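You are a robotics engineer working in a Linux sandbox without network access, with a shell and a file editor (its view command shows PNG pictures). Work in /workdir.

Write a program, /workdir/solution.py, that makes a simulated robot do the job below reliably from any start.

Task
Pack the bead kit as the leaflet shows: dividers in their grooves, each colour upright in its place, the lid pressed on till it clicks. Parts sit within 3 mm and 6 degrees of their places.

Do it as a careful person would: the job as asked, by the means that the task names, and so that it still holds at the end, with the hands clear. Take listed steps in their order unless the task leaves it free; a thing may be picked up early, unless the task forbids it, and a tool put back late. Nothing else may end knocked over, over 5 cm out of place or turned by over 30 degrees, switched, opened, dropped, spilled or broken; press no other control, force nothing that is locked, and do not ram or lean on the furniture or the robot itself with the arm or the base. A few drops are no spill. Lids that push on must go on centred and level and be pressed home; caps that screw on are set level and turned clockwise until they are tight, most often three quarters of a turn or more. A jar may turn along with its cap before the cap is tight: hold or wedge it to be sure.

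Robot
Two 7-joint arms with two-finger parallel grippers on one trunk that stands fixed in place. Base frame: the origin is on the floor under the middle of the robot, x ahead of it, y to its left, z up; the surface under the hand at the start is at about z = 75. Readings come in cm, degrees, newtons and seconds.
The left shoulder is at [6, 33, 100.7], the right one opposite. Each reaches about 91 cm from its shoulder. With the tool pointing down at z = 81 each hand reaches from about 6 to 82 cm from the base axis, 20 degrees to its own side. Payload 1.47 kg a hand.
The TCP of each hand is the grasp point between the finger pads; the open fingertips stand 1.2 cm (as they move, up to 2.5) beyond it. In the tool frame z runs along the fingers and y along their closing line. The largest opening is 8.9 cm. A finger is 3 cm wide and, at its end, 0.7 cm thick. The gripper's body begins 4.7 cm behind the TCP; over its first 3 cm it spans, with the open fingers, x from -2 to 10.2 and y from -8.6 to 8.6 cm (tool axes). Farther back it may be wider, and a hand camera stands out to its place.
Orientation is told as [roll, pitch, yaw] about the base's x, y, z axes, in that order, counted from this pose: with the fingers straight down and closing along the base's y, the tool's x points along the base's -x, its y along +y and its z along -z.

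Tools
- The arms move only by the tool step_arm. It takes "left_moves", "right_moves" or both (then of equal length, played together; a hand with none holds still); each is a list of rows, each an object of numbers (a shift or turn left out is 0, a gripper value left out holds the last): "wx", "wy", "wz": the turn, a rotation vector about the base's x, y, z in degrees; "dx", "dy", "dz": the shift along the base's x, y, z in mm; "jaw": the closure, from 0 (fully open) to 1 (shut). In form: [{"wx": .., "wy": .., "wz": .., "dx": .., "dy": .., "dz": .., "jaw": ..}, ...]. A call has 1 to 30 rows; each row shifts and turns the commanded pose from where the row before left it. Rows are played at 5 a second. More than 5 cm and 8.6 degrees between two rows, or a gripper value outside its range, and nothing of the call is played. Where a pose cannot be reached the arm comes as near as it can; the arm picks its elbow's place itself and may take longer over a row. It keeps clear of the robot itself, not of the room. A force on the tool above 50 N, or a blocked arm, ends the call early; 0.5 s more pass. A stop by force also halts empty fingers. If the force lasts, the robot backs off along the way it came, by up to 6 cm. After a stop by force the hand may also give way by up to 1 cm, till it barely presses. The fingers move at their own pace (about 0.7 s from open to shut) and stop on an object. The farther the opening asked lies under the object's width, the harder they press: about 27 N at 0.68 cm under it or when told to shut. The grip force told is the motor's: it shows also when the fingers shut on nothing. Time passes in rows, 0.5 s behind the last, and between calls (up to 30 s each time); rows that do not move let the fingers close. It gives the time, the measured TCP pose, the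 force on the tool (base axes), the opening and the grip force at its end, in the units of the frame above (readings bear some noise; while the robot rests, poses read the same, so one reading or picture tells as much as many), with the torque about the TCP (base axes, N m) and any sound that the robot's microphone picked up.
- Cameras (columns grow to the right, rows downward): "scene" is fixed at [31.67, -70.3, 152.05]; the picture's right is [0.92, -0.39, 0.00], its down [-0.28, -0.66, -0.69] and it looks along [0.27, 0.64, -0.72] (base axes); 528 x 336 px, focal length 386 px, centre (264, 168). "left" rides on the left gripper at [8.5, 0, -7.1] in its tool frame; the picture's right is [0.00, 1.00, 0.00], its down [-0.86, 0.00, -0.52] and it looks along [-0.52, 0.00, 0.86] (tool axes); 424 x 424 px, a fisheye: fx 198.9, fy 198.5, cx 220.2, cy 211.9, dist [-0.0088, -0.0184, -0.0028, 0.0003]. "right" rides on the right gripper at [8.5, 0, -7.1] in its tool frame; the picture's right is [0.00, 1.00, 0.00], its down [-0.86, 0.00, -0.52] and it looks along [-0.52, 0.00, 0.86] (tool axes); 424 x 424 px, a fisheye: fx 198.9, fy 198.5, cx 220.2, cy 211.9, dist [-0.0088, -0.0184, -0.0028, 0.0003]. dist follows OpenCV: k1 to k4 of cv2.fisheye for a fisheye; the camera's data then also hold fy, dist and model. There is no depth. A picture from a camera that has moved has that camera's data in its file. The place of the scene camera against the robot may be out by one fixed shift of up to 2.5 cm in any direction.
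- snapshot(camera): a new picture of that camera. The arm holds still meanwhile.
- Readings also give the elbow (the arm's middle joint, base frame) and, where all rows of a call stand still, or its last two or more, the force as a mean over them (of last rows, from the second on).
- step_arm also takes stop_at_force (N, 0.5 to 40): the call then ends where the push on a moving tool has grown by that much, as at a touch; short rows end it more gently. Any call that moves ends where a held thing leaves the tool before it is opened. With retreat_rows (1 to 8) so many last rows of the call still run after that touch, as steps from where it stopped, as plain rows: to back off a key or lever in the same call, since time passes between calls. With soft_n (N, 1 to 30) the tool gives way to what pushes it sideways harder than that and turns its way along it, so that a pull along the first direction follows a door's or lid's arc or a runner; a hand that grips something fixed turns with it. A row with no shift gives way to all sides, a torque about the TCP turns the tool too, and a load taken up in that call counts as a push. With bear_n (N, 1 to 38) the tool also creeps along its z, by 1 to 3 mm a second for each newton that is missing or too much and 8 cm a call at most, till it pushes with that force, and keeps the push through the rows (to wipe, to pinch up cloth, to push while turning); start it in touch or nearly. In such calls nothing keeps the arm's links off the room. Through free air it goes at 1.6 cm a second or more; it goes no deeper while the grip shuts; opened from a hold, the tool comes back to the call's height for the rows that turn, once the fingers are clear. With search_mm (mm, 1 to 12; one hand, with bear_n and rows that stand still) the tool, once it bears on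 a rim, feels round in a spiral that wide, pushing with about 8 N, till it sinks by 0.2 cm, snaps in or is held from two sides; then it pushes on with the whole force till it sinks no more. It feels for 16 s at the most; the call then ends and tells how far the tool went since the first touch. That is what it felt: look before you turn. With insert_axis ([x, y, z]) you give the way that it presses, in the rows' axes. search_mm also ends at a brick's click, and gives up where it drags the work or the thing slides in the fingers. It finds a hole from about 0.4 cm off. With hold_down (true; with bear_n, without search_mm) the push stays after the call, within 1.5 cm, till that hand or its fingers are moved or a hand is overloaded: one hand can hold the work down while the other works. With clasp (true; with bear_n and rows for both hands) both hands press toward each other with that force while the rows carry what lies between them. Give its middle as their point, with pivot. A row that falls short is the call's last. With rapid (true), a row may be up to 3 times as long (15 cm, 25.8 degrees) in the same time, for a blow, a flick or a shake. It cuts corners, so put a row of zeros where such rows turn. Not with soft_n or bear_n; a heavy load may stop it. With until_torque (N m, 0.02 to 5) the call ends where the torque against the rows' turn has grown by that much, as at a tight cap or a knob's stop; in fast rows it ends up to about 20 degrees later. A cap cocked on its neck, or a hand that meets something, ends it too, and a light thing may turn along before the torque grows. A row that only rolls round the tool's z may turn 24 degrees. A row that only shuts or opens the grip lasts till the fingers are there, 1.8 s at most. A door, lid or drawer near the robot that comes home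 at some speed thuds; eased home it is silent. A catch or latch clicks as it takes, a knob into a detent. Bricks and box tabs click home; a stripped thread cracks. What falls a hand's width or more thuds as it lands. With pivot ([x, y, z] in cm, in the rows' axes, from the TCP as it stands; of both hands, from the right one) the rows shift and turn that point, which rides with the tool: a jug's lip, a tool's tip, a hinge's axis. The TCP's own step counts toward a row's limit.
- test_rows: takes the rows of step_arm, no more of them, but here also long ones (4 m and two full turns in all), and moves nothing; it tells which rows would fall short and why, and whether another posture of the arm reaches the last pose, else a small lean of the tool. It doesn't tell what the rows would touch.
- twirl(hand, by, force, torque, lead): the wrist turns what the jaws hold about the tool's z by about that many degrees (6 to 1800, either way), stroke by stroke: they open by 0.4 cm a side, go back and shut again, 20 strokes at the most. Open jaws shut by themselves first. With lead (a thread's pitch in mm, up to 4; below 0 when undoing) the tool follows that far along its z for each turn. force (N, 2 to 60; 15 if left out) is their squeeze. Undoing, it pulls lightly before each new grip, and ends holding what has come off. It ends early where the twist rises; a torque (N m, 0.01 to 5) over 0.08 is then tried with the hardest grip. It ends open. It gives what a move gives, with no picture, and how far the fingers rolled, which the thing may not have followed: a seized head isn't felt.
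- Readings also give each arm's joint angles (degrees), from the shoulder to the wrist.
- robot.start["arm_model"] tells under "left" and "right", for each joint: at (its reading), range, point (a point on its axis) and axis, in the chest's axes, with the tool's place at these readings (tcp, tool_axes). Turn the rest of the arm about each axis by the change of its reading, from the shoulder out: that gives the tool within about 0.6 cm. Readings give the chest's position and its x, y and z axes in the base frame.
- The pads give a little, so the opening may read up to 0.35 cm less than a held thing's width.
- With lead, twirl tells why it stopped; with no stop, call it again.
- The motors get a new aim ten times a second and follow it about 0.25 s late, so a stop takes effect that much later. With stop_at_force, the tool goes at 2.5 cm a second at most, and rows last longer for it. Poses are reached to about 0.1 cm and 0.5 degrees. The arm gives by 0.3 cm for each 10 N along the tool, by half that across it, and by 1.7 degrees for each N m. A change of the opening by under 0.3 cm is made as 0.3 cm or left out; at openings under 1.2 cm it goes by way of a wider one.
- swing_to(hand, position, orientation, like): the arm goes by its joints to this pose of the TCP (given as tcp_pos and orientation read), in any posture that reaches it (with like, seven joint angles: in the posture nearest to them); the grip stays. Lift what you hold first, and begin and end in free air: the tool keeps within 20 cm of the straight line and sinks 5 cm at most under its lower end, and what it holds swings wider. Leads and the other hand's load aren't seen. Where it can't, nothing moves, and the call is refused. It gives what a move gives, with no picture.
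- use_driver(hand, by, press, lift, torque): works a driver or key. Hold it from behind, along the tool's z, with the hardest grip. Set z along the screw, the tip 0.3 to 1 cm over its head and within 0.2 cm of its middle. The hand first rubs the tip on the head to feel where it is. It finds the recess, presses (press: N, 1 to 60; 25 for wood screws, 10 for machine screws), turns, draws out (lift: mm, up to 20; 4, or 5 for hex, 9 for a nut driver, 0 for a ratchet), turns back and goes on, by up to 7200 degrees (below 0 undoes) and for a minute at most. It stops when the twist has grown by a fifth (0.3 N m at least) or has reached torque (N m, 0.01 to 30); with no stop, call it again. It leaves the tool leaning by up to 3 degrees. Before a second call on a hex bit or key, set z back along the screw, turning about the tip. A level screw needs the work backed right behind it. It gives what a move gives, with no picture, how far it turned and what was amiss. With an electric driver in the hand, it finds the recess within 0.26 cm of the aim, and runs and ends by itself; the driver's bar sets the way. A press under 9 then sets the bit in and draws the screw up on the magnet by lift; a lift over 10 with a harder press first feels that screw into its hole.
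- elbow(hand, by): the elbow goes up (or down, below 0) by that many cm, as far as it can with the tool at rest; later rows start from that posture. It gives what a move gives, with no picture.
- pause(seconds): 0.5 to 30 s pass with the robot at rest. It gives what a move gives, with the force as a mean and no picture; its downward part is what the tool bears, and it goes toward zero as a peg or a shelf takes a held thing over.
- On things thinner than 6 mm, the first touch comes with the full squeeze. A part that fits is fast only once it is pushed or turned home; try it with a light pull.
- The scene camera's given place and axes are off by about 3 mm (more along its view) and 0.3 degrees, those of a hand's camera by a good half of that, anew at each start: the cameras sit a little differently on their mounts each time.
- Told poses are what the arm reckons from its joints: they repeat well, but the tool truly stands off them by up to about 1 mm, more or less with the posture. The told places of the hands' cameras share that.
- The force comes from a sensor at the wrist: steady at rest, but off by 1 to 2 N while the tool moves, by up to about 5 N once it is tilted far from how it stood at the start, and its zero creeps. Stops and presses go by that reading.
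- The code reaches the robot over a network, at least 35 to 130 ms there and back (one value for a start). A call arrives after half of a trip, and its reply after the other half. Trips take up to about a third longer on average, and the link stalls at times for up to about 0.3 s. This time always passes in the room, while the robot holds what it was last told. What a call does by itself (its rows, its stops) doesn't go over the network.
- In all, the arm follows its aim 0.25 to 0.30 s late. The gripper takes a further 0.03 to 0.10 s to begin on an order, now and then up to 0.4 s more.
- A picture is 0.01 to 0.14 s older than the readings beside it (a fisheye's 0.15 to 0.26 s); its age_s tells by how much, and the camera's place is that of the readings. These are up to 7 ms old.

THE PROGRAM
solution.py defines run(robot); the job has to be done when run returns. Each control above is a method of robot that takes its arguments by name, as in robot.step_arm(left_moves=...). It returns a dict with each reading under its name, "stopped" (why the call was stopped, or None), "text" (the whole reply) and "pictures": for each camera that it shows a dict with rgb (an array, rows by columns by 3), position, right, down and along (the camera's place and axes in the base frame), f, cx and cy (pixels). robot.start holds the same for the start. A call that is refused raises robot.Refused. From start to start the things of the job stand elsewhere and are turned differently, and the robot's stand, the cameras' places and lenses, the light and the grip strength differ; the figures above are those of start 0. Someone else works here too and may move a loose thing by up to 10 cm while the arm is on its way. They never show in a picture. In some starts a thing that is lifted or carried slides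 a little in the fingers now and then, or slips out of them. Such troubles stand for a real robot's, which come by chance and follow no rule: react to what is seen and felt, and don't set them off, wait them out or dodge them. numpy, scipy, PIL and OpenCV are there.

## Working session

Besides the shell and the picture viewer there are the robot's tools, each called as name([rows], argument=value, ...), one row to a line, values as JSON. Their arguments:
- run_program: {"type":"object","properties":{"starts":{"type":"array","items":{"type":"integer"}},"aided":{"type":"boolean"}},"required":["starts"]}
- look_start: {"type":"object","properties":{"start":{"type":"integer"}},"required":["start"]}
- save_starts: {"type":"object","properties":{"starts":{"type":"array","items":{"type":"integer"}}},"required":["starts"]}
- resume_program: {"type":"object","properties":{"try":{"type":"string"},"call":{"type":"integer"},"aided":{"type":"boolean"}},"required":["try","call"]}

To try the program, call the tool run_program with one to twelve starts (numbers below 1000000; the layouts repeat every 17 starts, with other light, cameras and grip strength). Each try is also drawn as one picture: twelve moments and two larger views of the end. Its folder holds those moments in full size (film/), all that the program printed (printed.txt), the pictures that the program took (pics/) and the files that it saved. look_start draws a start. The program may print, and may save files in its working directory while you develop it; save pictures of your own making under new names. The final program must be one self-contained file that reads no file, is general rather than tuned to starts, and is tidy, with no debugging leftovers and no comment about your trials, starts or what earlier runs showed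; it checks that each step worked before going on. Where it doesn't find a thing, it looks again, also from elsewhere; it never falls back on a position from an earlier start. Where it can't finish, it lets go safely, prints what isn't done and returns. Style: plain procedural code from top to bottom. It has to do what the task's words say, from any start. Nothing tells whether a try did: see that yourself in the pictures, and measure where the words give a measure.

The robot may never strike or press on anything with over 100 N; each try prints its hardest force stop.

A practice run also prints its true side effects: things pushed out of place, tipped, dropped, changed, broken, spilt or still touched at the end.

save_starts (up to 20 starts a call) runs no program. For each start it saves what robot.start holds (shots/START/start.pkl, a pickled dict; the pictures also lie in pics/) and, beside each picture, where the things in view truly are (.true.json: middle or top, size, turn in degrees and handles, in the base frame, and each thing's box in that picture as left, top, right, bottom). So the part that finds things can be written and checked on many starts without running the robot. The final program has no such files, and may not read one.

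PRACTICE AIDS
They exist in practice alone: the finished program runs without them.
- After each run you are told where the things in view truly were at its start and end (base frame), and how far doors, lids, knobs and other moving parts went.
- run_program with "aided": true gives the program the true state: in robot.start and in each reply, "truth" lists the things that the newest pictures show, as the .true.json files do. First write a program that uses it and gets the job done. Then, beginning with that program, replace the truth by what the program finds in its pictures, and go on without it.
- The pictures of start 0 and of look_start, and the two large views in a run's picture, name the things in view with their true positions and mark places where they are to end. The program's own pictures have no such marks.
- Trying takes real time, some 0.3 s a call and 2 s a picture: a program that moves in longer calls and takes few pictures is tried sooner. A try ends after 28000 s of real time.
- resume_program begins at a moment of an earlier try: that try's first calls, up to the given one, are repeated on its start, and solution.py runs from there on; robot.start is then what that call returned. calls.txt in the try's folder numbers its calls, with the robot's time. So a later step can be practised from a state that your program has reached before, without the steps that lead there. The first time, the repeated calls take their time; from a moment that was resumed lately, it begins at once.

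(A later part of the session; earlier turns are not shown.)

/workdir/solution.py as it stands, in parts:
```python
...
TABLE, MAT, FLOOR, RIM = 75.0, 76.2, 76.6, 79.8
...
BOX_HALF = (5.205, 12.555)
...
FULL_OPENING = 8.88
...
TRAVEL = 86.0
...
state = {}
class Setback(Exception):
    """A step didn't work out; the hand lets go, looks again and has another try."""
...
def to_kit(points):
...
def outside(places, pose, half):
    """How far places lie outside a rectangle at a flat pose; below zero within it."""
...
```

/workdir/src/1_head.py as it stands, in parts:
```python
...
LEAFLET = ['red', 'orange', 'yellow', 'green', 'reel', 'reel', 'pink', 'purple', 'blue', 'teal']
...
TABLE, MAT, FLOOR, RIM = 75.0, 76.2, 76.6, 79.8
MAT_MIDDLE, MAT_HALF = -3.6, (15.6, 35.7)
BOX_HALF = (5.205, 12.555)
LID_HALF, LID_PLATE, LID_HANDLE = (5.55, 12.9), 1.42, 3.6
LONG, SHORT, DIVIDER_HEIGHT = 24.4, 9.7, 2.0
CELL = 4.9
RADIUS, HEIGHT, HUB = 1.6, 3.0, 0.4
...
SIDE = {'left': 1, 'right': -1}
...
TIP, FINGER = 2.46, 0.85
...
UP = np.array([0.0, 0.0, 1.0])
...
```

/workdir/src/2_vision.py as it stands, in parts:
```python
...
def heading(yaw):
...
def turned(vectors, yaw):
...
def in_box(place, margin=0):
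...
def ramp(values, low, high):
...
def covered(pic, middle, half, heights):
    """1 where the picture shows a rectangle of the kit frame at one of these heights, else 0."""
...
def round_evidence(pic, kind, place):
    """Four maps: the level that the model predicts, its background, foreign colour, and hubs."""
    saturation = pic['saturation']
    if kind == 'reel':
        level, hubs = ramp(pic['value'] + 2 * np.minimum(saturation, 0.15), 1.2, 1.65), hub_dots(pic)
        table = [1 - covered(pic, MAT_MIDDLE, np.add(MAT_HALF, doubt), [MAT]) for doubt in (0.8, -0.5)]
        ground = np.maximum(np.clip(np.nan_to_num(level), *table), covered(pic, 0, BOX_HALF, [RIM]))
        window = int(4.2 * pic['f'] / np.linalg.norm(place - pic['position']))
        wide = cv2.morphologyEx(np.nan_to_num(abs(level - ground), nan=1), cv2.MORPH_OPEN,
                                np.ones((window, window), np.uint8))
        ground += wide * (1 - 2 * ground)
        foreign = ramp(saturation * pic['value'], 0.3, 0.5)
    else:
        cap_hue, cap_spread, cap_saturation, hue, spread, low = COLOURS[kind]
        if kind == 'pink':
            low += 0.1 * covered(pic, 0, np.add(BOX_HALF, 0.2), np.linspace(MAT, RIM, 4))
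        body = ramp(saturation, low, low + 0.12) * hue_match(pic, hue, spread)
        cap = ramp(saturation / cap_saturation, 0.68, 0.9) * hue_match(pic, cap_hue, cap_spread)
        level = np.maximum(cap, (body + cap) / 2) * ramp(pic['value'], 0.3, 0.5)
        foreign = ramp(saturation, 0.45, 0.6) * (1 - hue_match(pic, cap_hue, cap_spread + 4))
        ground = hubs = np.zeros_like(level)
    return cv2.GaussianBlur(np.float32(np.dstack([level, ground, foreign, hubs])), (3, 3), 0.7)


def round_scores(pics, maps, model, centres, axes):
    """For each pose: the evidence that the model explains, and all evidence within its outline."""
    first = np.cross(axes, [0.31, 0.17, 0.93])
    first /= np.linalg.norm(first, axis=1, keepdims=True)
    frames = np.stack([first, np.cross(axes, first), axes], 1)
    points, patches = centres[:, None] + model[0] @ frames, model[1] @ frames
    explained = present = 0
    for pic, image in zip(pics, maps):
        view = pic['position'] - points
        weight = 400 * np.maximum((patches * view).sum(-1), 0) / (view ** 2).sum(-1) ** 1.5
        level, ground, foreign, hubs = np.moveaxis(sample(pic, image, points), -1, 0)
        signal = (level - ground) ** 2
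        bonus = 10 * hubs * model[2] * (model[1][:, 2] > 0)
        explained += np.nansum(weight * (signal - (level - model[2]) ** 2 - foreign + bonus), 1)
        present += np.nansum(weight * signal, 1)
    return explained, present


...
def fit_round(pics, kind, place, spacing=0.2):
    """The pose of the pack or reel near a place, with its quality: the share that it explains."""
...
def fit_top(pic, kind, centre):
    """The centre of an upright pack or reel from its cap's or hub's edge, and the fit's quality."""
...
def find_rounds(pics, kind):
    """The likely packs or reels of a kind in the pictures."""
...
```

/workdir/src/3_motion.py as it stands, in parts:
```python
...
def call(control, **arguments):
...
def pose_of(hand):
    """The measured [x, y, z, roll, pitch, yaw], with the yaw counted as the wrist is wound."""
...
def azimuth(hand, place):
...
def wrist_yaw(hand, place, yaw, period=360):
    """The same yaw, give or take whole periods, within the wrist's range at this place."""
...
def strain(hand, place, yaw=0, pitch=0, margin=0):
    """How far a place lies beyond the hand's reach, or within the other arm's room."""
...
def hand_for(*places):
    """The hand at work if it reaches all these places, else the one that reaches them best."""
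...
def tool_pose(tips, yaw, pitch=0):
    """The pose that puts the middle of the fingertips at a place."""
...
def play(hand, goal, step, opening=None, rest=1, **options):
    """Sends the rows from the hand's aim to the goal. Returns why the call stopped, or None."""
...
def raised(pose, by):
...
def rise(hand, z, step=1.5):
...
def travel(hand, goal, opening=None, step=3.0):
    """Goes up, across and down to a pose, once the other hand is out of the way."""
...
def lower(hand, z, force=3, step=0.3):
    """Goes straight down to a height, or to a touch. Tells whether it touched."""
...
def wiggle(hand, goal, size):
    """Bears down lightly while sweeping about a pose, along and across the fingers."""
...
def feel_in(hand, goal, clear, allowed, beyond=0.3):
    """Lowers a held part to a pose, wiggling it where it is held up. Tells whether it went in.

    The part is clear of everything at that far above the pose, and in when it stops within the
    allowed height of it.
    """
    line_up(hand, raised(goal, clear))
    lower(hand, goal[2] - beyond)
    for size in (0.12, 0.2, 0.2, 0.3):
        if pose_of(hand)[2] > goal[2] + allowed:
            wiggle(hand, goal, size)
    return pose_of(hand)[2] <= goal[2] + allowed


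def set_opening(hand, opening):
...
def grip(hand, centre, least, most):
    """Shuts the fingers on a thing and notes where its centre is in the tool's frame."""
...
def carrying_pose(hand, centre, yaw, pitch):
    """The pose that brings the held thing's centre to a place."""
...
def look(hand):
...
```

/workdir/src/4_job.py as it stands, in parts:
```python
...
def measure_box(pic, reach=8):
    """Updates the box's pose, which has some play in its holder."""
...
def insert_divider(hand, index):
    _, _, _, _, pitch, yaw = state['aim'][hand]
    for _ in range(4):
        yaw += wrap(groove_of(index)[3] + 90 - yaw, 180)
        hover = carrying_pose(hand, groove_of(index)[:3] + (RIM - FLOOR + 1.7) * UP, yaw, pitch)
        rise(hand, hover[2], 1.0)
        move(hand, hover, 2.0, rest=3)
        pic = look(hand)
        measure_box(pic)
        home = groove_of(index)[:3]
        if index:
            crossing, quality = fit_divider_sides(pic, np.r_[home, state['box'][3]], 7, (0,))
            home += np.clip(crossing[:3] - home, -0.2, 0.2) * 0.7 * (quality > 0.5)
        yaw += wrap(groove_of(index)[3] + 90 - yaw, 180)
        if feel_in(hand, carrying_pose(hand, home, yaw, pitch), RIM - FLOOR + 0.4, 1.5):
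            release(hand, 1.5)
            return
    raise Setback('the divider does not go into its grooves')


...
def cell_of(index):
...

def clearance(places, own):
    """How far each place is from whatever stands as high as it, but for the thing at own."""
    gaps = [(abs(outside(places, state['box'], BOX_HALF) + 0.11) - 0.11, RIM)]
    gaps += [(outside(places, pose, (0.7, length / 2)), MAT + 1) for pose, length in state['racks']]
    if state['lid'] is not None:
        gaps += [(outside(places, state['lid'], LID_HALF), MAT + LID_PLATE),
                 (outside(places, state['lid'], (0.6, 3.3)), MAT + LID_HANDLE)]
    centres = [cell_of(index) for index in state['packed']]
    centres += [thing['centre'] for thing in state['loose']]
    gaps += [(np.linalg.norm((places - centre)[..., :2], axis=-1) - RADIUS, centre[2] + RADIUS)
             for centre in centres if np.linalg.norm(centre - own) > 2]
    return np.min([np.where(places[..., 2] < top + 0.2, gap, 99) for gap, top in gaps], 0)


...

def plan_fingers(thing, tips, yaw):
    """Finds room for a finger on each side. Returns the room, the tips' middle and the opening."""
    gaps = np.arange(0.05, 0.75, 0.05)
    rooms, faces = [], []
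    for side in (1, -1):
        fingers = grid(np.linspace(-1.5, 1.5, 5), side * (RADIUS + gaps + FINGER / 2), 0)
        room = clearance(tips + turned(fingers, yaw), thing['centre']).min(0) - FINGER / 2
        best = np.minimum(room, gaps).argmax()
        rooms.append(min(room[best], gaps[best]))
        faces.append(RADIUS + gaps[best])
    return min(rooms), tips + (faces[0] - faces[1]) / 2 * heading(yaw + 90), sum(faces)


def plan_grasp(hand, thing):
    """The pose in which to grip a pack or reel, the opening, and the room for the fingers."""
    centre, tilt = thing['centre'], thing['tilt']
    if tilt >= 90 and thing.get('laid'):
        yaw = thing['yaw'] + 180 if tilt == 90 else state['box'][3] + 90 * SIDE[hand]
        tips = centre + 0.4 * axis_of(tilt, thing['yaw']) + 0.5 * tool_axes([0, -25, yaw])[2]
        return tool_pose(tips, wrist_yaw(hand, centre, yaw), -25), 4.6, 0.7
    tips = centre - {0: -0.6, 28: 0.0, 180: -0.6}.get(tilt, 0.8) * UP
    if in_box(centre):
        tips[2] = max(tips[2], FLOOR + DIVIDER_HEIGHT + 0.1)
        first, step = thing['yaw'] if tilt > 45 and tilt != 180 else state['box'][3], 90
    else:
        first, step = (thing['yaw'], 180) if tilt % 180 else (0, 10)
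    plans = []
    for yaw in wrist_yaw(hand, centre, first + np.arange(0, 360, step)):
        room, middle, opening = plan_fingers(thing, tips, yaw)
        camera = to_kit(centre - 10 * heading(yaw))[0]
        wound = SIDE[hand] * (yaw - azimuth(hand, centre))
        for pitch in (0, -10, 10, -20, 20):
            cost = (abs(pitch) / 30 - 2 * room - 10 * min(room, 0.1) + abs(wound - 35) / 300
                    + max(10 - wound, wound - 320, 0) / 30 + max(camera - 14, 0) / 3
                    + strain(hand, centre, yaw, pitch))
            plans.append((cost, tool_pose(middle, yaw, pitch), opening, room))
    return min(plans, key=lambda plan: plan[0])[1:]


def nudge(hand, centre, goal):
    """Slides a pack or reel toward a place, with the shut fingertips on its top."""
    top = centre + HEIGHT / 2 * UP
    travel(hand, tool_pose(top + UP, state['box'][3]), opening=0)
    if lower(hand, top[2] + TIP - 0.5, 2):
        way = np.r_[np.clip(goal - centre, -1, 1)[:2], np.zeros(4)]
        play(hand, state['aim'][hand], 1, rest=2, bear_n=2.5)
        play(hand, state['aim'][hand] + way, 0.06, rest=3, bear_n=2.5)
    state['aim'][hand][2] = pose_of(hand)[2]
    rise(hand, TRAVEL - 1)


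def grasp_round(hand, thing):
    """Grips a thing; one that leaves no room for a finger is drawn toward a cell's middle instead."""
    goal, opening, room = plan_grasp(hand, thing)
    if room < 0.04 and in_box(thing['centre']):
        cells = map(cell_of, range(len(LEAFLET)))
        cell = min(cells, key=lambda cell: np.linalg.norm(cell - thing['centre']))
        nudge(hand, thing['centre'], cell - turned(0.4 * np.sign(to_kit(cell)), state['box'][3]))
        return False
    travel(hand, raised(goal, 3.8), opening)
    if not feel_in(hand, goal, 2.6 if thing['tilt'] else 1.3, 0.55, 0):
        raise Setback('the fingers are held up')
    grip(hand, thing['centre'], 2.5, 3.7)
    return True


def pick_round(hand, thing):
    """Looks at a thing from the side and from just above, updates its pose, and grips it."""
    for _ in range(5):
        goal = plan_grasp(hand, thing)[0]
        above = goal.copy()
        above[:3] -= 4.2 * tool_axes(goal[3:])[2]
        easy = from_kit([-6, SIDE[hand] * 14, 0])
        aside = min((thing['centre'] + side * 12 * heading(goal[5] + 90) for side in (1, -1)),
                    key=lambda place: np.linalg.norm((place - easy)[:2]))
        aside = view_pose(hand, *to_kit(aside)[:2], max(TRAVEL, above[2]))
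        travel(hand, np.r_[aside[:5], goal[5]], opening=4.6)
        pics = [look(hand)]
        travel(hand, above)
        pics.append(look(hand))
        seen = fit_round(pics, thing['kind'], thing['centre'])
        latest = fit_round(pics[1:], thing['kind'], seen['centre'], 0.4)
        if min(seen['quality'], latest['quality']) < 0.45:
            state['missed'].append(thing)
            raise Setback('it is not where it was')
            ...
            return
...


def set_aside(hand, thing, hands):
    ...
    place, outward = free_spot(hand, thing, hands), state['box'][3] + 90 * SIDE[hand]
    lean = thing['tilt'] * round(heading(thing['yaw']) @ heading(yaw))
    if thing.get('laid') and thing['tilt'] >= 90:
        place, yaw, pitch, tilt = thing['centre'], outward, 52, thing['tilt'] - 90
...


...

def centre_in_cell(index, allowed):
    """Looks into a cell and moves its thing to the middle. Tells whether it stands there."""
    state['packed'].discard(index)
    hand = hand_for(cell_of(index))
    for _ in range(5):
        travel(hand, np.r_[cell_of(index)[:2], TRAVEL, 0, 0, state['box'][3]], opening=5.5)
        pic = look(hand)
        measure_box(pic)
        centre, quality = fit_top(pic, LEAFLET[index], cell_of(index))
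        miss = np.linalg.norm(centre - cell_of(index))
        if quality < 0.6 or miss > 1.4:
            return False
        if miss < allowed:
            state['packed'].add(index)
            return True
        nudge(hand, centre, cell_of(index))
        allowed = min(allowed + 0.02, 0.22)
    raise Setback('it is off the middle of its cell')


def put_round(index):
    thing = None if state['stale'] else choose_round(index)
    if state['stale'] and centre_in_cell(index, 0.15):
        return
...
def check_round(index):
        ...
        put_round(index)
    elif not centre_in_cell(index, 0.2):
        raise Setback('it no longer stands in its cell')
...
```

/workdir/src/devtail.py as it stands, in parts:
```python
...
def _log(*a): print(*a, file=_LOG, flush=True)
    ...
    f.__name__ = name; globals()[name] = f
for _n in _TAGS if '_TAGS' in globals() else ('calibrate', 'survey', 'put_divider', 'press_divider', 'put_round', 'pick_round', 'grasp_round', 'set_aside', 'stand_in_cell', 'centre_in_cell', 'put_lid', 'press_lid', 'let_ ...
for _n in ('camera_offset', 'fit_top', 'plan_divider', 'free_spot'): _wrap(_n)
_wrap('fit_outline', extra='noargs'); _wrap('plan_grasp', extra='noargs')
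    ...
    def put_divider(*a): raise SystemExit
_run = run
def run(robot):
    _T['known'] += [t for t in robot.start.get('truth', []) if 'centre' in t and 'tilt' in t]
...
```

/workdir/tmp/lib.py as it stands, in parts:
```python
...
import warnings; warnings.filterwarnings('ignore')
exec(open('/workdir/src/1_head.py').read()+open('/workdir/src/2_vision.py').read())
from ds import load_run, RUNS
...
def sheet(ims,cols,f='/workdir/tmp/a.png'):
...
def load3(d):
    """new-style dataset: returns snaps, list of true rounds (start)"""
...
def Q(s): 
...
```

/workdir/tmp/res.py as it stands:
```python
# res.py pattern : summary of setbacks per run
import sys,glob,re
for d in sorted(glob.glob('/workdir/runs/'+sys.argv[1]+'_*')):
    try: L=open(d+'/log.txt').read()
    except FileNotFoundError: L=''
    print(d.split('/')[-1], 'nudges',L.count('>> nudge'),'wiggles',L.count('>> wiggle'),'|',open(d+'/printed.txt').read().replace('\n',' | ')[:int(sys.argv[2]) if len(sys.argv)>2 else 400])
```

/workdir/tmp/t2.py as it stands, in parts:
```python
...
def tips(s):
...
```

```bash
cd /workdir; python - <<'E'
p='src/3_motion.py'; s=open(p).read()
s=s.replace('''    lower(hand, goal[2] - beyond)
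    for size in (0.12, 0.2, 0.2, 0.3):
        if pose_of(hand)[2] > goal[2] + allowed:
            wiggle(hand, goal, size)
    return pose_of(hand)[2] <= goal[2] + allowed
''','''    for size in (0, 0.12, 0.2, 0.2, 0.3):
        if size:
            wiggle(hand, goal, size)
        lower(hand, goal[2] - beyond, 2 if size else 3)
        if pose_of(hand)[2] <= goal[2] + allowed:
            return True
        state['aim'][hand][2] = pose_of(hand)[2]
    return False
''')
open(p,'w').write(s)
p='src/4_job.py'; s=open(p).read()
s=s.replace('''        if feel_in(hand, carrying_pose(hand, home, yaw, pitch), RIM - FLOOR + 0.4, 1.5):''','''        allowed = 1.5 if index and abs(pitch) < 5 else 0.9
        if feel_in(hand, carrying_pose(hand, home, yaw, pitch), RIM - FLOOR + 0.4, allowed):''')
s=s.replace("centre_in_cell(index, 0.15)","centre_in_cell(index, 0.12)").replace("centre_in_cell(index, 0.2)","centre_in_cell(index, 0.17)")
open(p,'w').write(s)
p='src/devtail.py'; s=open(p).read()
s=s.replace("_run = run\n",'''_INJECT = ''
_RNG = np.random.default_rng(); _DONE = set()
def _drop(hand, goal, step, pick):
    """carry toward goal and lose the load on the way; pick(points) -> allowed mask"""
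    start = state['aim'][hand]; n = int(np.ceil(max(np.linalg.norm((goal - start)[:3]) / step, np.linalg.norm((goal - start)[3:]) / 8, 1)))
    f = np.linspace(0, 1, 200); P = start + f[:, None] * (goal - start); t = _RNG.choice(f[pick(P[:, :3])])
    k = max(int(np.ceil(t * n)), 1); end = start + (goal - start) * t * (k + 1) / k
    R = Rotation.from_euler('xyz', np.linspace(start, end, k + 2)[:, 3:], degrees=True)
    rows = [dict(zip(('dx', 'dy', 'dz', 'wx', 'wy', 'wz'), map(float, (*(end - start)[:3] * 10 / (k + 1), *w)))) for w in (R[1:] * R[:-1].inv()).as_rotvec(degrees=True)]
    rows[k]['jaw'] = float(1 - (state['width'] + 1.5) / FULL_OPENING)
    call('step_arm', **{hand + '_moves': rows}); state['aim'][hand] = end
    _log('## DROP at', to_kit((start + t * (goal - start))[:3])); rise(hand, end[2] + 2); set_opening(hand, 0)
    raise Setback('injected drop')
if 'round' in _INJECT:
    _sic = stand_in_cell
    def stand_in_cell(hand, index):
        if ('r', index) not in _DONE:
            _DONE.add(('r', index)); hover = carrying_pose(hand, cell_of(index), state['box'][3], 0)
            _drop(hand, raised(hover, TRAVEL - 0.5 - hover[2]), 2.5, lambda P: outside(P, state['box'], BOX_HALF) < 2.5)
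        _sic(hand, index)
if _INJECT:
    _att = attempt
    def attempt(what, step, *a):
        if not _att(what, step, *a): print('FAILED', what)
        return True
_run = run
''')
open(p,'w').write(s)
E
cat > tmp/build.sh <<'E'
#!/bin/bash
# build.sh [final | inject WHAT]
cd /workdir
cat src/[1-9]_*.py > solution.py
[ "$1" = final ] || sed "s/^_INJECT = ''/_INJECT = '$2'/" src/devtail.py >> solution.py
python -m py_compile solution.py && wc -l solution.py
E
tmp/build.sh inject round
```

```text
1321 solution.py
```

run_program(starts=[43,44], aided=true)

```text
start 43: the program ran to its end; ended at 1789 s after 1189 calls; force stops 0; side effects: kit cord on the floor; kit case is still touched; picture: runs/024_start43/film.png
truly, at the start (base frame, cm): long divider middle [58.5, 0.0, 77.2], turned -90.0 degrees; short divider middle [52.0, 18.5, 77.2], turned 0.0 degrees; short divider middle [52.0, 22.5, 77.2], turned 0.0 degrees; short divider middle [52.0, 26.5, 77.2], turned 0.0 degrees; short divider middle [52.0, 30.5, 77.2], turned 0.0 degrees; pony bead pack middle [55.5, -35.1, 77.7], turned 95.0 degrees; pony bead pack middle [36.2, 28.0, 77.7], turned -74.0 degrees; pony bead pack middle [46.9, -18.8, 77.7], turned 173.0 degrees; pony bead pack middle [32.7, 34.0, 77.7], turned 62.0 degrees; elastic cord reel middle [40.5, -27.1, 77.7], turned -149.0 degrees; elastic cord reel middle [30.4, 20.6, 77.7], turned -18.0 degrees; pony bead pack middle [57.6, 34.8, 77.7], turned 51.0 degrees; pony bead pack middle [42.0, -18.5, 77.7], turned -90.0 degrees; pony bead pack middle [36.4, -21.2, 77.7], turned -19.0 degrees; pony bead pack middle [63.8, -29.1, 76.5], turned 115.0 degrees; bead kit lid middle [35.8, 0.0, 78.0], turned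 -90.0 degrees
truly, at the end (base frame, cm): short divider middle [33.9, 32.4, 79.5], turned -92.0 degrees; pony bead pack middle [35.4, 29.1, 80.4], turned 132.0 degrees; pony bead pack middle [40.5, 34.6, 77.7], turned -103.0 degrees; pony bead pack middle [48.1, -13.5, 77.7], turned 176.0 degrees; elastic cord reel middle [53.7, -2.1, 77.8], turned -100.0 degrees; pony bead pack middle [49.5, 13.3, 77.7], turned 24.0 degrees; pony bead pack middle [46.1, -22.9, 77.7], turned -93.0 degrees; pony bead pack middle [45.8, -6.0, 77.7], turned -14.0 degrees; pony bead pack middle [46.0, -9.4, 77.7], turned 148.0 degrees; bead kit lid middle [49.2, 0.0, 81.0], turned -90.0 degrees; pink t-shirt middle [62.5, -53.8, 77.6], its own corners (two of the hem, then the upper outer ends) [[57.0, -56.1, 75.6], [59.6, -51.4, 75.2], [63.4, -57.1, 75.1], [62.4, -39.2, 75.7]], the middle of its top edge [66.5, -50.0, 75.2], 20% lying open; bead kit case middle [26.7, 32.7, 78.4], turned 178.0 degrees; bead kit leaflet middle [76.9, 0.8, 88.3], turned -95.0 degrees; bead kit work board middle [45.5, 0.0, 76.0], turned -90.0 degrees; sample bead tub middle [94.0, 50.0, 77.2], turned -86.0 degrees; spare tape roll middle [95.0, -52.0, 77.4], turned 90.0 degrees
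 it was.
check of cell 4: the box is not where it was.
check of cell 4: the box is not where it was.
FAILED check of cell 4
check of cell 9: the box is not where it was.
check of cell 9: the box is not where it was.
check of cell 9: the box is not where it was.
check of cell 9: the box is not where it was.
check of cell 9: the box is not where it was.
check of cell 9: the box is not where it was.
FAILED check of cell 9
check of cell 8: the box is not where it was.
check of cell 8: the box is not where it was.
check of cell 8: the box is not where it was.
check of cell 8: the box is not where it was.
check of cell 8: the box is not where it was.
check of cell 8: the box is not where it was.
FAILED check of cell 8
check of cell 3: the box is not where it was.
check of cell 3: the box is not where it was.
check of cell 3: the box is not where it was.
check of cell 3: the box is not where it was.
check of cell 3: the box is not where it was.
check of cell 3: the box is not where it was.
FAILED check of cell 3
check of cell 2: the box is not where it was.
check of cell 2: the box is not where it was.
check of cell 2: the box is not where it was.
check of cell 2: the box is not where it was.
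check of cell 2: the box is not where it was.
check of cell 2: the box is not where it was.
FAILED check of cell 2
check of cell 7: the box is not where it was.
check of cell 7: the box is not where it was.
check of cell 7: the box is not where it was.
check of cell 7: the box is not where it was.
check of cell 7: the box is not where it was.
check of cell 7: the box is not where it was.
FAILED check of cell 7
check of cell 6: the box is not where it was.
check of cell 6: the box is not where it was.
check of cell 6: the box is not where it was.
check of cell 6: the box is not where it was.
check of cell 6: the box is not where it was.
check of cell 6: the box is not where it was.
FAILED check of cell 6
check of cell 1: the box is not where it was.
check of cell 1: the box is not where it was.
check of cell 1: the box is not where it was.
check of cell 1: the box is not where it was.
check of cell 1: the box is not where it was.
check of cell 1: the box is not where it was.
FAILED check of cell 1
lid: the lid does not sit level on the box.
lid: it is nowhere to be seen.
lid: it is nowhere to be seen.
lid: it is nowhere to be seen.
lid: it is nowhere to be seen.
lid: it is nowhere to be seen.
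FAILED lid
The kit is packed and its lid has clicked.
elbow 38.6 time 1788 pics 360

start 44: the program ran to its end; ended at 7215 s after 3312 calls; force stops 6, the hardest at 69 N; side effects: none; picture: runs/024_start44/film.png
truly, at the start (base frame, cm): long divider middle [63.5, -10.0, 77.2], turned -90.0 degrees; short divider middle [57.0, 8.5, 77.2], turned 0.0 degrees; short divider middle [57.0, 12.5, 77.2], turned 0.0 degrees; short divider middle [57.0, 16.5, 77.2], turned 0.0 degrees; short divider middle [57.0, 20.5, 77.2], turned 0.0 degrees; pony bead pack middle [64.0, -44.3, 77.7], turned 124.0 degrees; pony bead pack middle [45.2, 22.5, 77.7], turned 112.0 degrees; pony bead pack middle [56.9, -28.6, 77.7], turned 7.0 degrees; pony bead pack middle [60.5, 25.1, 77.7], turned -6.0 degrees; elastic cord reel middle [37.5, -31.4, 77.7], turned -129.0 degrees; elastic cord reel middle [36.0, 17.0, 77.7], turned -1.0 degrees; pony bead pack middle [54.0, 28.4, 76.5], turned -71.0 degrees; pony bead pack middle [52.0, -29.1, 77.7], turned -81.0 degrees; pony bead pack middle [44.3, -42.7, 77.7], turned 53.0 degrees; pony bead pack middle [65.4, -25.5, 77.7], turned 13.0 degrees; bead kit lid middle [40.8, -10.0, 78.0], turned -90.0 degrees
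truly, at the end (base frame, cm): long divider middle [53.9, -9.6, 78.5], turned -90.0 degrees; short divider middle [53.8, -2.2, 78.8], turned 0.0 degrees; short divider middle [53.8, -7.2, 78.6], turned 0.0 degrees; short divider middle [53.9, -12.0, 78.4], turned 0.0 degrees; short divider middle [53.9, -16.9, 78.2], turned 0.0 degrees; pony bead pack middle [56.1, 0.3, 79.6], turned 170.0 degrees; pony bead pack middle [52.3, 4.6, 77.7], turned 101.0 degrees; pony bead pack middle [62.9, -36.9, 77.7], turned 28.0 degrees; pony bead pack middle [61.1, -1.4, 78.1], turned -35.0 degrees; elastic cord reel middle [50.9, -18.7, 78.5], turned 176.0 degrees; elastic cord reel middle [56.4, -19.4, 78.9], turned -21.0 degrees; pony bead pack middle [52.0, -0.3, 79.3], turned 162.0 degrees; pony bead pack middle [50.5, -14.9, 78.5], turned -142.0 degrees; pony bead pack middle [47.8, -28.2, 77.7], turned -109.0 degrees; pony bead pack middle [56.8, -13.9, 79.1], turned -144.0 degrees; bead kit lid middle [54.6, -11.8, 82.4], turned 90.0 degrees
f cell 4: it is nowhere to be seen.
check of cell 4: it is nowhere to be seen.
check of cell 4: it is nowhere to be seen.
FAILED check of cell 4
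check of cell 9: it no longer stands in its cell.
check of cell 9: the pose is out of reach.
check of cell 9: the pose is out of reach.
check of cell 9: the pose is out of reach.
check of cell 9: the pose is out of reach.
check of cell 9: the pose is out of reach.
FAILED check of cell 9
check of cell 8: it no longer stands in its cell.
check of cell 8: the box is not where it was.
check of cell 8: the box is not where it was.
check of cell 8: the box is not where it was.
check of cell 8: the box is not where it was.
check of cell 8: the box is not where it was.
FAILED check of cell 8
check of cell 3: the box is not where it was.
check of cell 3: the box is not where it was.
check of cell 3: the box is not where it was.
check of cell 3: the box is not where it was.
check of cell 3: the box is not where it was.
check of cell 3: the box is not where it was.
FAILED check of cell 3
check of cell 2: the box is not where it was.
check of cell 2: the box is not where it was.
check of cell 2: the box is not where it was.
check of cell 2: the box is not where it was.
check of cell 2: the box is not where it was.
check of cell 2: the box is not where it was.
FAILED check of cell 2
check of cell 7: it no longer stands in its cell.
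check of cell 7: it is nowhere to be seen.
check of cell 7: it is nowhere to be seen.
check of cell 7: it is nowhere to be seen.
check of cell 7: it is nowhere to be seen.
check of cell 7: it is nowhere to be seen.
FAILED check of cell 7
check of cell 6: it no longer stands in its cell.
check of cell 6: it is nowhere to be seen.
check of cell 6: it is nowhere to be seen.
check of cell 6: it is not where it was.
check of cell 6: it is nowhere to be seen.
check of cell 6: it is nowhere to be seen.
FAILED check of cell 6
check of cell 1: the box is not where it was.
check of cell 1: the fingers are held up.
check of cell 1: the box is not where it was.
check of cell 1: the box is not where it was.
check of cell 1: the box is not where it was.
check of cell 1: the box is not where it was.
FAILED check of cell 1
lid: the lid does not sit level on the box.
lid: it is nowhere to be seen.
lid: it is nowhere to be seen.
lid: the lid does not sit level on the box.
lid: it is nowhere to be seen.
lid: it is nowhere to be seen.
FAILED lid
The kit is packed and its lid has clicked.
elbow 46.1 time 7215 pics 1102
```

```bash
cd /workdir/tmp; cat > ev2.sh <<'E'
#!/bin/bash
# ev2.sh RUN from count : compact events
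grep -E "^>> (put_|check|grasp|nudge|set_aside|stand)|^## |TRUTH|^!! SETBACK in (put_|check)|fit_round 2" /workdir/runs/$1/log.txt | sed -n '/## DROP/,$p' | sed -e 's/, /,/g; s/kind=//; s/centre=//; s/quality=/q/; s/gain=/g/; s/  */ /g; s/TRUTH pony bead/T/; s/TRUTH elastic cord/T/; s/TRUTH/T/; s/SETBACK in //; s/\(>> grasp_round\|>> set_aside\|>> nudge\).*/\1/; s/ = fit_round 2//' | cut -c1-${4:-110} | sed -n "${2:-1},$((${2:-1}+${3:-50}))p" | tr '\n' '~' | sed 's/~>> grasp_round/ GRASP/g; s/~>> nudge/ NUDGE/g; s/~>> set_aside/ ASIDE/g; s/~ T / | /g' | tr '~' '\n'
E
chmod +x ev2.sh; head -c 1200 ../runs/024_start43/printed.txt | tr '\n' '|'; echo; head -c 1200 ../runs/024_start44/printed.txt | tr '\n' '|'; echo; ./ev2.sh 024_start44 1 70
```

```text
cell 1 (red): injected drop.|cell 1 (red): it is nowhere to be seen.|cell 1 (red): it is not where it was.|cell 1 (red): the box is not where it was.|cell 1 (red): the box is not where it was.|cell 1 (red): the box is not where it was.|FAILED cell 1 (red)|cell 2 (orange): it is not where it was.|cell 2 (orange): the box is not where it was.|cell 2 (orange): the box is not where it was.|cell 2 (orange): the box is not where it was.|cell 2 (orange): the box is not where it was.|cell 2 (orange): the box is not where it was.|FAILED cell 2 (orange)|cell 3 (yellow): injected drop.|cell 3 (yellow): the box is not where it was.|cell 3 (yellow): the box is not where it was.|cell 3 (yellow): the box is not where it was.|cell 3 (yellow): the box is not where it was.|cell 3 (yellow): the box is not where it was.|FAILED cell 3 (yellow)|cell 4 (green): it is not where it was.|cell 4 (green): the box is not where it was.|cell 4 (green): the box is not where it was.|cell 4 (green): the box is not where it was.|cell 4 (green): the box is not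 where it was.|cell 4 (green): the box is not where it was.|FAILED cell 4 (green)|cell 5 (reel): injected drop.|cell 5 (reel): the box is not where it was.|cell
cell 1 (red): injected drop.|cell 2 (orange): injected drop.|cell 2 (orange): the box is not where it was.|cell 2 (orange): the box is not where it was.|cell 2 (orange): the box is not where it was.|cell 2 (orange): the box is not where it was.|cell 2 (orange): the box is not where it was.|FAILED cell 2 (orange)|cell 3 (yellow): the fingers missed it.|cell 3 (yellow): the box is not where it was.|cell 3 (yellow): the box is not where it was.|cell 3 (yellow): the box is not where it was.|cell 3 (yellow): the box is not where it was.|cell 3 (yellow): the box is not where it was.|FAILED cell 3 (yellow)|cell 4 (green): injected drop.|cell 4 (green): the box is not where it was.|cell 4 (green): the box is not where it was.|cell 4 (green): the box is not where it was.|cell 4 (green): the box is not where it was.|cell 4 (green): the box is not where it was.|FAILED cell 4 (green)|cell 5 (reel): injected drop.|cell 6 (reel): the fingers missed it.|cell 6 (reel): the box is not where it was.|cell 6 (reel): the box is not where it was.|cell 6 (reel): the box is not where it was.|cell 6 (reel): the box is not where it was.|cell 6 (reel): the box is not where it was.|FAILED cell 6 (reel)|cell 7
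## DROP at [ 6.39 -13.33 85.24]
!! put_round injected drop
>> put_round (0) | pack [61.9,-23.9,77.7] 144.0 0
 {red [ 61.75 -23.84 77.7 ] tilt=0 yaw=21.49 g18.77 q0.94} [18.77 13.71 13.63 14.71 12.2 ] GRASP
>> stand_in_cell (right,0) | pack [56.4,-0.3,82.4] 174.0 0 | short divider [53.9,-2.5,77.6] 0.0 0 | short divider [54.0,-7.4,77.6] 0.0 0 | short divider [54.0,-12.3,77.6] 0.0 0 | short divider [54.0,-17.2,77.6] 0.0 0 | pack [56.5,-0.2,78.1] 171.0 0 NUDGE | pack [56.3,-0.1,78.1] 171.0 0
>> put_round (1)
 {orange [45.15 22.49 77.7 ] tilt=0 yaw=21.51 g19.88 q0.94} [19.9 15.85 14.48 16.61 13.62] GRASP
## DROP at [-1.63 14.97 85.32]
!! put_round injected drop
>> put_round (1) | pack [52.0,4.5,77.7] 101.0 0
 {orange [52.06 4.54 77.7 ] tilt=0 yaw=18.40 g16.05 q0.82} [16.4 13.41 12.24 13.81 11.01] GRASP
>> stand_in_cell (left,1) | long divider [58.2,-18.9,81.9] -90.0 1 | short divider [58.2,-11.5,82.0] 0.0 1 | short divider [58.2,-16.4,81.9] 0.0 1 | short divider [58.2,-21.3,81.8] 0.0 1 | short divider [58.1,-26.2,81.7] 0.0 1 | pack [60.6,-9.1,82.5] 171.0 1 | pack [56.5,-4.8,82.4] 101.0 2 | pack [56.8,-28.3,77.7] 7.0 0 | pack [60.3,25.4,77.7] -6.0 0 | reel [37.4,-31.2,77.7] -129.0 0 | reel [35.9,17.2,77.7] -1.0 0 | pack [51.9,-28.8,77.7] -81.0 0 | pack [44.2,-42.5,77.7] 53.0 0 | pack [65.4,-25.3,77.7] 12.0 0 | bead kit lid [40.7,-9.8,78.0] -90.0 0
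!! put_round the box is not where it was
>> put_round (1) | long divider [53.9,-10.0,78.1] -90.0 2 | short divider [53.9,-2.6,77.8] 0.0 2 | short divider [53.9,-7.5,78.0] 0.0 2 | short divider [53.9,-12.4,78.2] 0.0 2 | short divider [53.8,-17.3,78.4] 0.0 2 | pack [52.3,4.2,77.7] 100.0 0
!! put_round the box is not where it was
>> put_round (1)
!! put_round the box is not where it was
>> put_round (1)
!! put_round the box is not where it was
>> put_round (1)
!! put_round the box is not where it was
>> put_round (2)
 {yellow [ 56.66 -28.26 77.7 ] tilt=0 yaw=-4.53 g18.15 q0.93} [18.15 14.55 13.14 15.12 12.45] GRASP
!! put_round the fingers missed it
>> put_round (2) | pack [60.9,-35.8,77.7] 5.0 0
!! put_round the box is not where it was
>> put_round (2)
!! put_round the box is not where it was
>> put_round (2)
!! put_round the box is not where it was
>> put_round (2)
!! put_round the box is not where it was
>> put_round (2)
!! put_round the box is not where it was
>> put_round (3)
```

```bash
cd /workdir/tmp; ./ev2.sh 024_start43 1 14 | cut -c1-300; n=$(grep -n "## DROP" ../runs/024_start43/log.txt | head -1 | cut -d: -f1); sed -n "$n,$((n+330))p" ../runs/024_start43/log.txt | grep -E "snap|fit_top|red" | sed 's/kind=//; s/  */ /g' | cut -c1-110 | tr '\n' ';' | sed 's/; snap \([0-9]*\) \(.\)[a-z]*/ \1\2/g' | cut -c1-1500
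```

```text
## DROP at [ 2.62 7.99 85.48]
!! put_round injected drop
>> put_round (0) | pack [51.8,10.4,78.1] -135.0 180
!! put_round it is nowhere to be seen
>> put_round (0)
 {red [51.77 10.34 78.1 ] tilt=180 yaw=17.82 g4.45 q0.62} [-0.75 0.72 2.27 3.49 4.28] GRASP ASIDE | long divider [31.0,25.5,80.6] 164.0 0 | short divider [38.0,23.4,80.6] -106.0 0 | short divider [33.4,24.8,80.6] -107.0 0 | short divider [28.6,26.2,80.6] -106.0 0 | short divider [23.9,27.5,80.5] -10
 snap 26 right; = fit_top (pic26, red, [51.34 9.84 78.1 ]) -> ([48.04 9.44 78.1 ], 0.00)  27r 28r 29r 30r 31r 32l 33l 34l 35l 36l 37l 38l 39l 40l 41l 42r 43r 44r 45r 46r 47r 48r 49r 50r 51r 52l 53l 54l 55l 56l 57l; = fit_top (pic57, red, [51.27 9.86 78.1 ]) -> ([47.77 6.36 78.1 ], 0.00)  58l 59l 60l 61l 62l 63r 64r 65r 66r 67r; {red centre=[51.91 10.25 78.1 ] tilt=180 yaw=8.09 gain=4.86 quality=0.45};>> pick_round (left, {red centre=[51.91 10.25 78.1 ] tilt=180 yaw=8.09 gain=4.86 quality=0.45}) 68l 69l; = fit_round 2 {red centre=[51.77 10.34 78.1 ] tilt=180 yaw=17.82 gain=4.45 quality=0.62} [-0.75 0.72 2.27 3.4; = fit_round 1 {red centre=[51.68 10.34 78.1 ] tilt=180 yaw=27.24 gain=2.22 quality=0.55} [-1.47 -0.02 0.93 1.;>> grasp_round (left, {red centre=[51.77 10.34 78.1 ] tilt=180 yaw=17.82 gain=4.45 quality=0.62});>> set_aside (left, {red centre=[51.77 10.34 78.1 ] tilt=180 yaw=17.82 gain=4.45 quality=0.62}, {'left'}); = free_spot (left, {red centre=[51.77 10.34 78.1 ] tilt=180 yaw=17.82 gain=4.45 quality=0.62}, {'left'}) -> [;>> pick_round (left, {red centre=[39.78 19.02 77.8 ] tilt=180 yaw=270.21 gain=4.45 quality=0.62 laid=True}) 70l 71l; = fit_round 2 {red centre=[38.27 20.48 79.22] tilt=90 yaw=145.87 gain=1.57 quality=0.29} [-2.33 0.18 0.68 1.7; = fit_round 1 {red centre=[37.85 21.47 77.8 ] tilt=90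 yaw=146.76 gain=1.26 quality=0.42} [-0.05 0.28 0.65 1.3 72l 73l 74l 75l 76l 77l 78l 79l 80l 81l;
```

```bash
cd /workdir; python - <<'E'
p='src/4_job.py'; s=open(p).read()
s=s.replace('''def clearance(places, own):
    """How far each place is from whatever stands as high as it, but for the thing at own."""
    gaps = [(abs(outside(places, state['box'], BOX_HALF) + 0.11) - 0.11, RIM)]
''','''def clearance(places, own, inside=False):
    """How far places in or outside the box are from whatever stands as high, but the thing at own."""
    beyond = outside(places, state['box'], BOX_HALF)
    gaps = [(-beyond - WALL if inside else beyond, RIM)]
''')
s=s.replace('''        room = clearance(tips + turned(fingers, yaw), thing['centre']).min(0) - FINGER / 2
''','''        room = clearance(tips + turned(fingers, yaw), centre, in_box(centre)).min(0) - FINGER / 2
''').replace("def plan_fingers(thing, tips, yaw)","def plan_fingers(centre, tips, yaw)").replace("plan_fingers(thing, tips, yaw)","plan_fingers(centre, tips, yaw)")
old=s[s.index("    if in_box(centre):\n        tips[2]"):s.index("def nudge(")]
new='''    if in_box(centre):
        tips[2] = max(tips[2], FLOOR + DIVIDER_HEIGHT + 0.1)
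    turns = np.arange(0, 360, 90 if tilt % 180 or in_box(centre) else 10)
    first = thing['yaw'] if tilt % 180 else state['box'][3]
    plans = []
    for turn, yaw in zip(turns, wrist_yaw(hand, centre, first + turns)):
        room, middle, opening = plan_fingers(centre, tips, yaw)
        by_ends = tilt % 180 and turn % 180
        camera = to_kit(centre - 10 * heading(yaw))[0]
        wound = SIDE[hand] * (yaw - azimuth(hand, centre))
        for pitch in (0, -10, 10, -20, 20):
            cost = (abs(pitch) / 30 - 2 * room - 10 * min(room, 0.1) + abs(wound - 35) / 300
                    + max(10 - wound, wound - 320, 0) / 30 + max(camera - 14, 0) / 3
                    + strain(hand, centre, yaw, pitch) + 2.5 * bool(by_ends))
            plans.append((cost, tool_pose(middle, yaw, pitch), opening, room))
    return min(plans, key=lambda plan: plan[0])[1:]


'''
s=s.replace(old,new)
old=s[s.index("def nudge("):s.index("def pick_round(")]
new='''def nudge(hand, centre, goal):
    """Slides a thing to a place with the shut fingertips on its top. Returns that top's height."""
    top = centre + HEIGHT / 2 * UP
    travel(hand, tool_pose(top + 1.5 * UP, state['box'][3]), opening=0)
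    if lower(hand, top[2] + TIP - 0.5, 2):
        way = np.r_[(goal - centre)[:2], np.zeros(4)]
        play(hand, state['aim'][hand], 1, rest=2, bear_n=2.5)
        play(hand, state['aim'][hand] + way, 0.06, rest=3, bear_n=2.5)
    state['aim'][hand][2] = height = pose_of(hand)[2]
    rise(hand, TRAVEL - 1)
    return height - TIP


def grasp_round(hand, thing):
    """Grips a thing. One that leaves no room for the fingers is drawn clear instead."""
    centre = thing['centre']
    goal, opening, room = plan_grasp(hand, thing)
    if room < 0.04:
        places = centre + 1.2 * np.array([heading(way) for way in range(0, 360, 15)])
        nudge(hand, centre, places[clearance(places - UP, centre, in_box(centre)).argmax()])
        return False
    travel(hand, raised(goal, 3.8), opening)
    if not feel_in(hand, goal, 2.6 if thing['tilt'] else 1.3, 0.55, 0):
        raise Setback('the fingers are held up')
    grip(hand, centre, 2.4, 3.7)
    return True


'''
s=s.replace(old,new)
old=s[s.index("def centre_in_cell("):s.index("def put_round(")]
new='''def centre_in_cell(index, allowed):
    """Looks into a cell and slides its thing to the middle. Tells whether it stands there."""
    state['packed'].discard(index)
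    hand, doubtful = hand_for(cell_of(index)), state['stale']
    for tries in range(6):
        travel(hand, np.r_[cell_of(index)[:2], TRAVEL, 0, 0, state['box'][3]], opening=5.5)
        pic = look(hand)
        measure_box(pic)
        centre, quality = fit_top(pic, LEAFLET[index], cell_of(index))
        miss = np.linalg.norm(centre - cell_of(index))
        if quality < 0.6 or miss > 1.4:
            return False
        if miss < allowed + 0.015 * tries and not doubtful:
            state['packed'].add(index)
            return True
        if abs(nudge(hand, centre, cell_of(index)) - FLOOR - HEIGHT) > 0.25:
            return False
        doubtful = False
    raise Setback('it is off the middle of its cell')


'''
s=s.replace(old,new)
s=s.replace('''    lean = thing['tilt'] * round(heading(thing['yaw']) @ heading(yaw))
''','''    lean = thing['tilt'] * round(heading(thing['yaw']) @ heading(yaw))
''')
open(p,'w').write(s)
p='src/1_head.py'; s=open(p).read()
s=s.replace("BOX_HALF = (5.205, 12.555)","BOX_HALF, WALL = (5.205, 12.555), 0.22"); open(p,'w').write(s)
p='src/2_vision.py'; s=open(p).read()
s=s.replace('''def round_scores(''','''def in_sight(points, views):
    """False for points that the box's walls or dividers hide from a camera so far from them."""
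    def compartment(z):
        places = points + views * (np.maximum(z - points[..., 2], 0) / views[..., 2])[..., None]
        x, y, _ = np.moveaxis(to_kit(places), -1, 0)
        return in_box(places) * (20 + np.sign(x) + 3 * np.round(y / CELL))

    own = compartment(TABLE)
    return (own == compartment(FLOOR + DIVIDER_HEIGHT)) & ((own > 0) == (compartment(RIM) > 0))


def round_scores(''')
s=s.replace('''        level, ground, foreign, hubs = np.moveaxis(sample''','''        if in_box(centres[0], 6):
            weight *= in_sight(points, view)
        level, ground, foreign, hubs = np.moveaxis(sample''')
s=s.replace('''        ground = np.maximum(np.clip(np.nan_to_num(level), *table), covered(pic, 0, BOX_HALF, [RIM]))
        window''','''        ground = np.clip(np.nan_to_num(level), *table)
        window''')
s=s.replace('''        foreign = ramp(saturation * pic['value'], 0.3, 0.5)
''','''        foreign = ramp(saturation * pic['value'], 0.3, 0.5)
        box, pink = covered(pic, 0, BOX_HALF, [RIM]) > 0, rosy(pic)
        ground[box] = (level + (1 - pink) * (1 - 2 * level))[box]
''')
open(p,'w').write(s)
E
cd tmp; grep -n "drop\|DROP" ../runs/024_start44/log.txt | grep "##" | head -12; python - <<'E'
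from lib import *
sn=load3('/workdir/runs/023_start26'); ims=[]
I=[i for i,s in enumerate(sn) if s['tag']=='centre_in_cell'][-9:-7]
for i in I:
    s=sn[i]; state['box']=s['box']; pic=Q(s)
    cm=lambda a:cv2.applyColorMap(np.uint8(np.clip(np.nan_to_num(a),0,255)),cv2.COLORMAP_JET)[...,::-1]
    ims+=[x[100:330,40:400] for x in (pic['rgb'],cm(pic['saturation']*500),cm(pic['value']*80),cm((pic['rosy']-pic['white'])/pic['value']*200+50))]
sheet(ims,4)
E
```

```text
319:## DROP at [  6.39 -13.33  85.24]
453:## DROP at [-1.63 14.97 85.32]
697:## DROP at [ 3.73  8.2  85.34]
775:## DROP at [ -1.17 -11.99  85.4 ]
1042:## DROP at [-1.71 12.53 85.39]
1537:## DROP at [-2.82 -5.64 85.34]
1624:## DROP at [ -5.03 -12.09  85.36]
1700:## DROP at [  7.47 -13.28  85.1 ]
```

View /workdir/tmp/a.png

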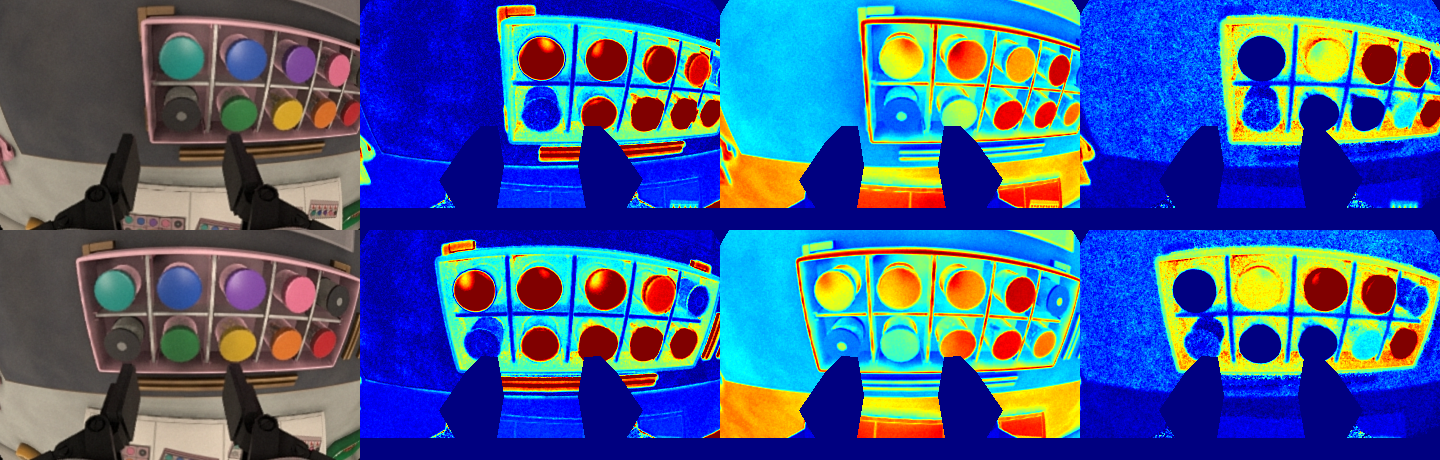

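```bash
cd /workdir; python - <<'E'
p='src/2_vision.py'; s=open(p).read()
s=s.replace('''        box, pink = covered(pic, 0, BOX_HALF, [RIM]) > 0, rosy(pic)
        ground[box] = (level + (1 - pink) * (1 - 2 * level))[box]
''','''        box, grey = covered(pic, 0, BOX_HALF, [RIM]) > 0, ramp(saturation, 0.17, 0.11)
        ground[box], foreign[box] = (level + grey)[box], 0.5 * (1 - grey[box])
''')
open(p,'w').write(s)
p='src/devtail.py'; s=open(p).read()
s=s.replace('''if _INJECT:
    _att = attempt
    def attempt(what, step, *a):
        if not _att(what, step, *a): print('FAILED', what)
        return True
''','').replace("BOX_HALF) < 2.5","BOX_HALF) < 1.0")
s=s.replace("'let_go', 'nudge', ","'let_go', ").replace("'plan_divider', 'free_spot')","'plan_divider', 'free_spot', 'nudge')")
open(p,'w').write(s)
E
sed -i "s/'>> nudge'/'= nudge'/" tmp/res.py; sed -i 's/\^## |TRUTH/^## |= nudge|TRUTH/; s/s\/\\(>> grasp_round/s\/ = nudge\/>> nudge\/; s\/\\(>> grasp_round/' tmp/ev2.sh; tmp/build.sh inject round; cd tmp; cat > t40.py <<'E'
# fit_round on in-box things in check-pass pictures (upright) + survey on injected data
from lib import *
np.set_printoptions(suppress=True,linewidth=200,precision=2)
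sn=load3('/workdir/runs/024_start43')
for I in (range(27,37),range(37,47),range(47,57),range(58,68),(68,69),(69,)):
    state['box']=sn[I[-1]]['box']; pics=[Q(sn[i]) for i in I]
    r=max(find_rounds(pics,'red'),key=lambda t:t['quality']) if len(I)>2 else fit_round(pics,'red',np.array([51.8,10.4,78.1]))
    print(r['centre'],r['tilt'],'%.2f %.2f'%(r['gain'],r['quality']))
sn=load3('/workdir/runs/019_start12'); S=sn[80:90]; state['box']=S[-1]['box']; pics=[Q(s) for s in S]
for k in dict.fromkeys(LEAFLET):
    print(k,[(to_kit(r['centre']).round(1).tolist(),r['tilt'],round(float(r['quality']),2)) for r in sorted(find_rounds(pics,k),key=lambda t:-t['quality'])[:4 if k=='reel' else 1]])
E
python t40.py
```

```text
1334 solution.py
[51.77 10.39 78.1 ] 180 5.56 0.56
[51.74 10.26 78.1 ] 180 5.62 0.51
[51.65 10.21 78.1 ] 180 5.16 0.57
[51.9  10.12 78.1 ] 180 5.63 0.58
[51.78 10.34 78.1 ] 180 4.45 0.63
[51.72 10.33 78.1 ] 180 2.27 0.56
red [([2.7, 9.7, 78.1], 0, 0.79)]
orange [([2.6, 4.7, 78.1], 0, 0.79)]
yellow [([2.6, -0.1, 78.1], 0, 0.81)]
green [([2.5, -4.9, 78.1], 0, 0.72)]
reel [([-2.4, 9.6, 78.1], 0, 0.78), ([-2.4, 9.6, 78.1], 0, 0.78), ([2.3, -9.7, 78.1], 0, 0.73), ([2.3, -9.7, 78.1], 0, 0.73)]
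pink [([-2.4, 4.9, 78.1], 0, 0.83)]
purple [([-2.5, -0.0, 78.1], 0, 0.83)]
blue [([-2.4, -4.9, 78.1], 0, 0.8)]
teal [([-2.7, -9.8, 78.1], 0, 0.71)]
```

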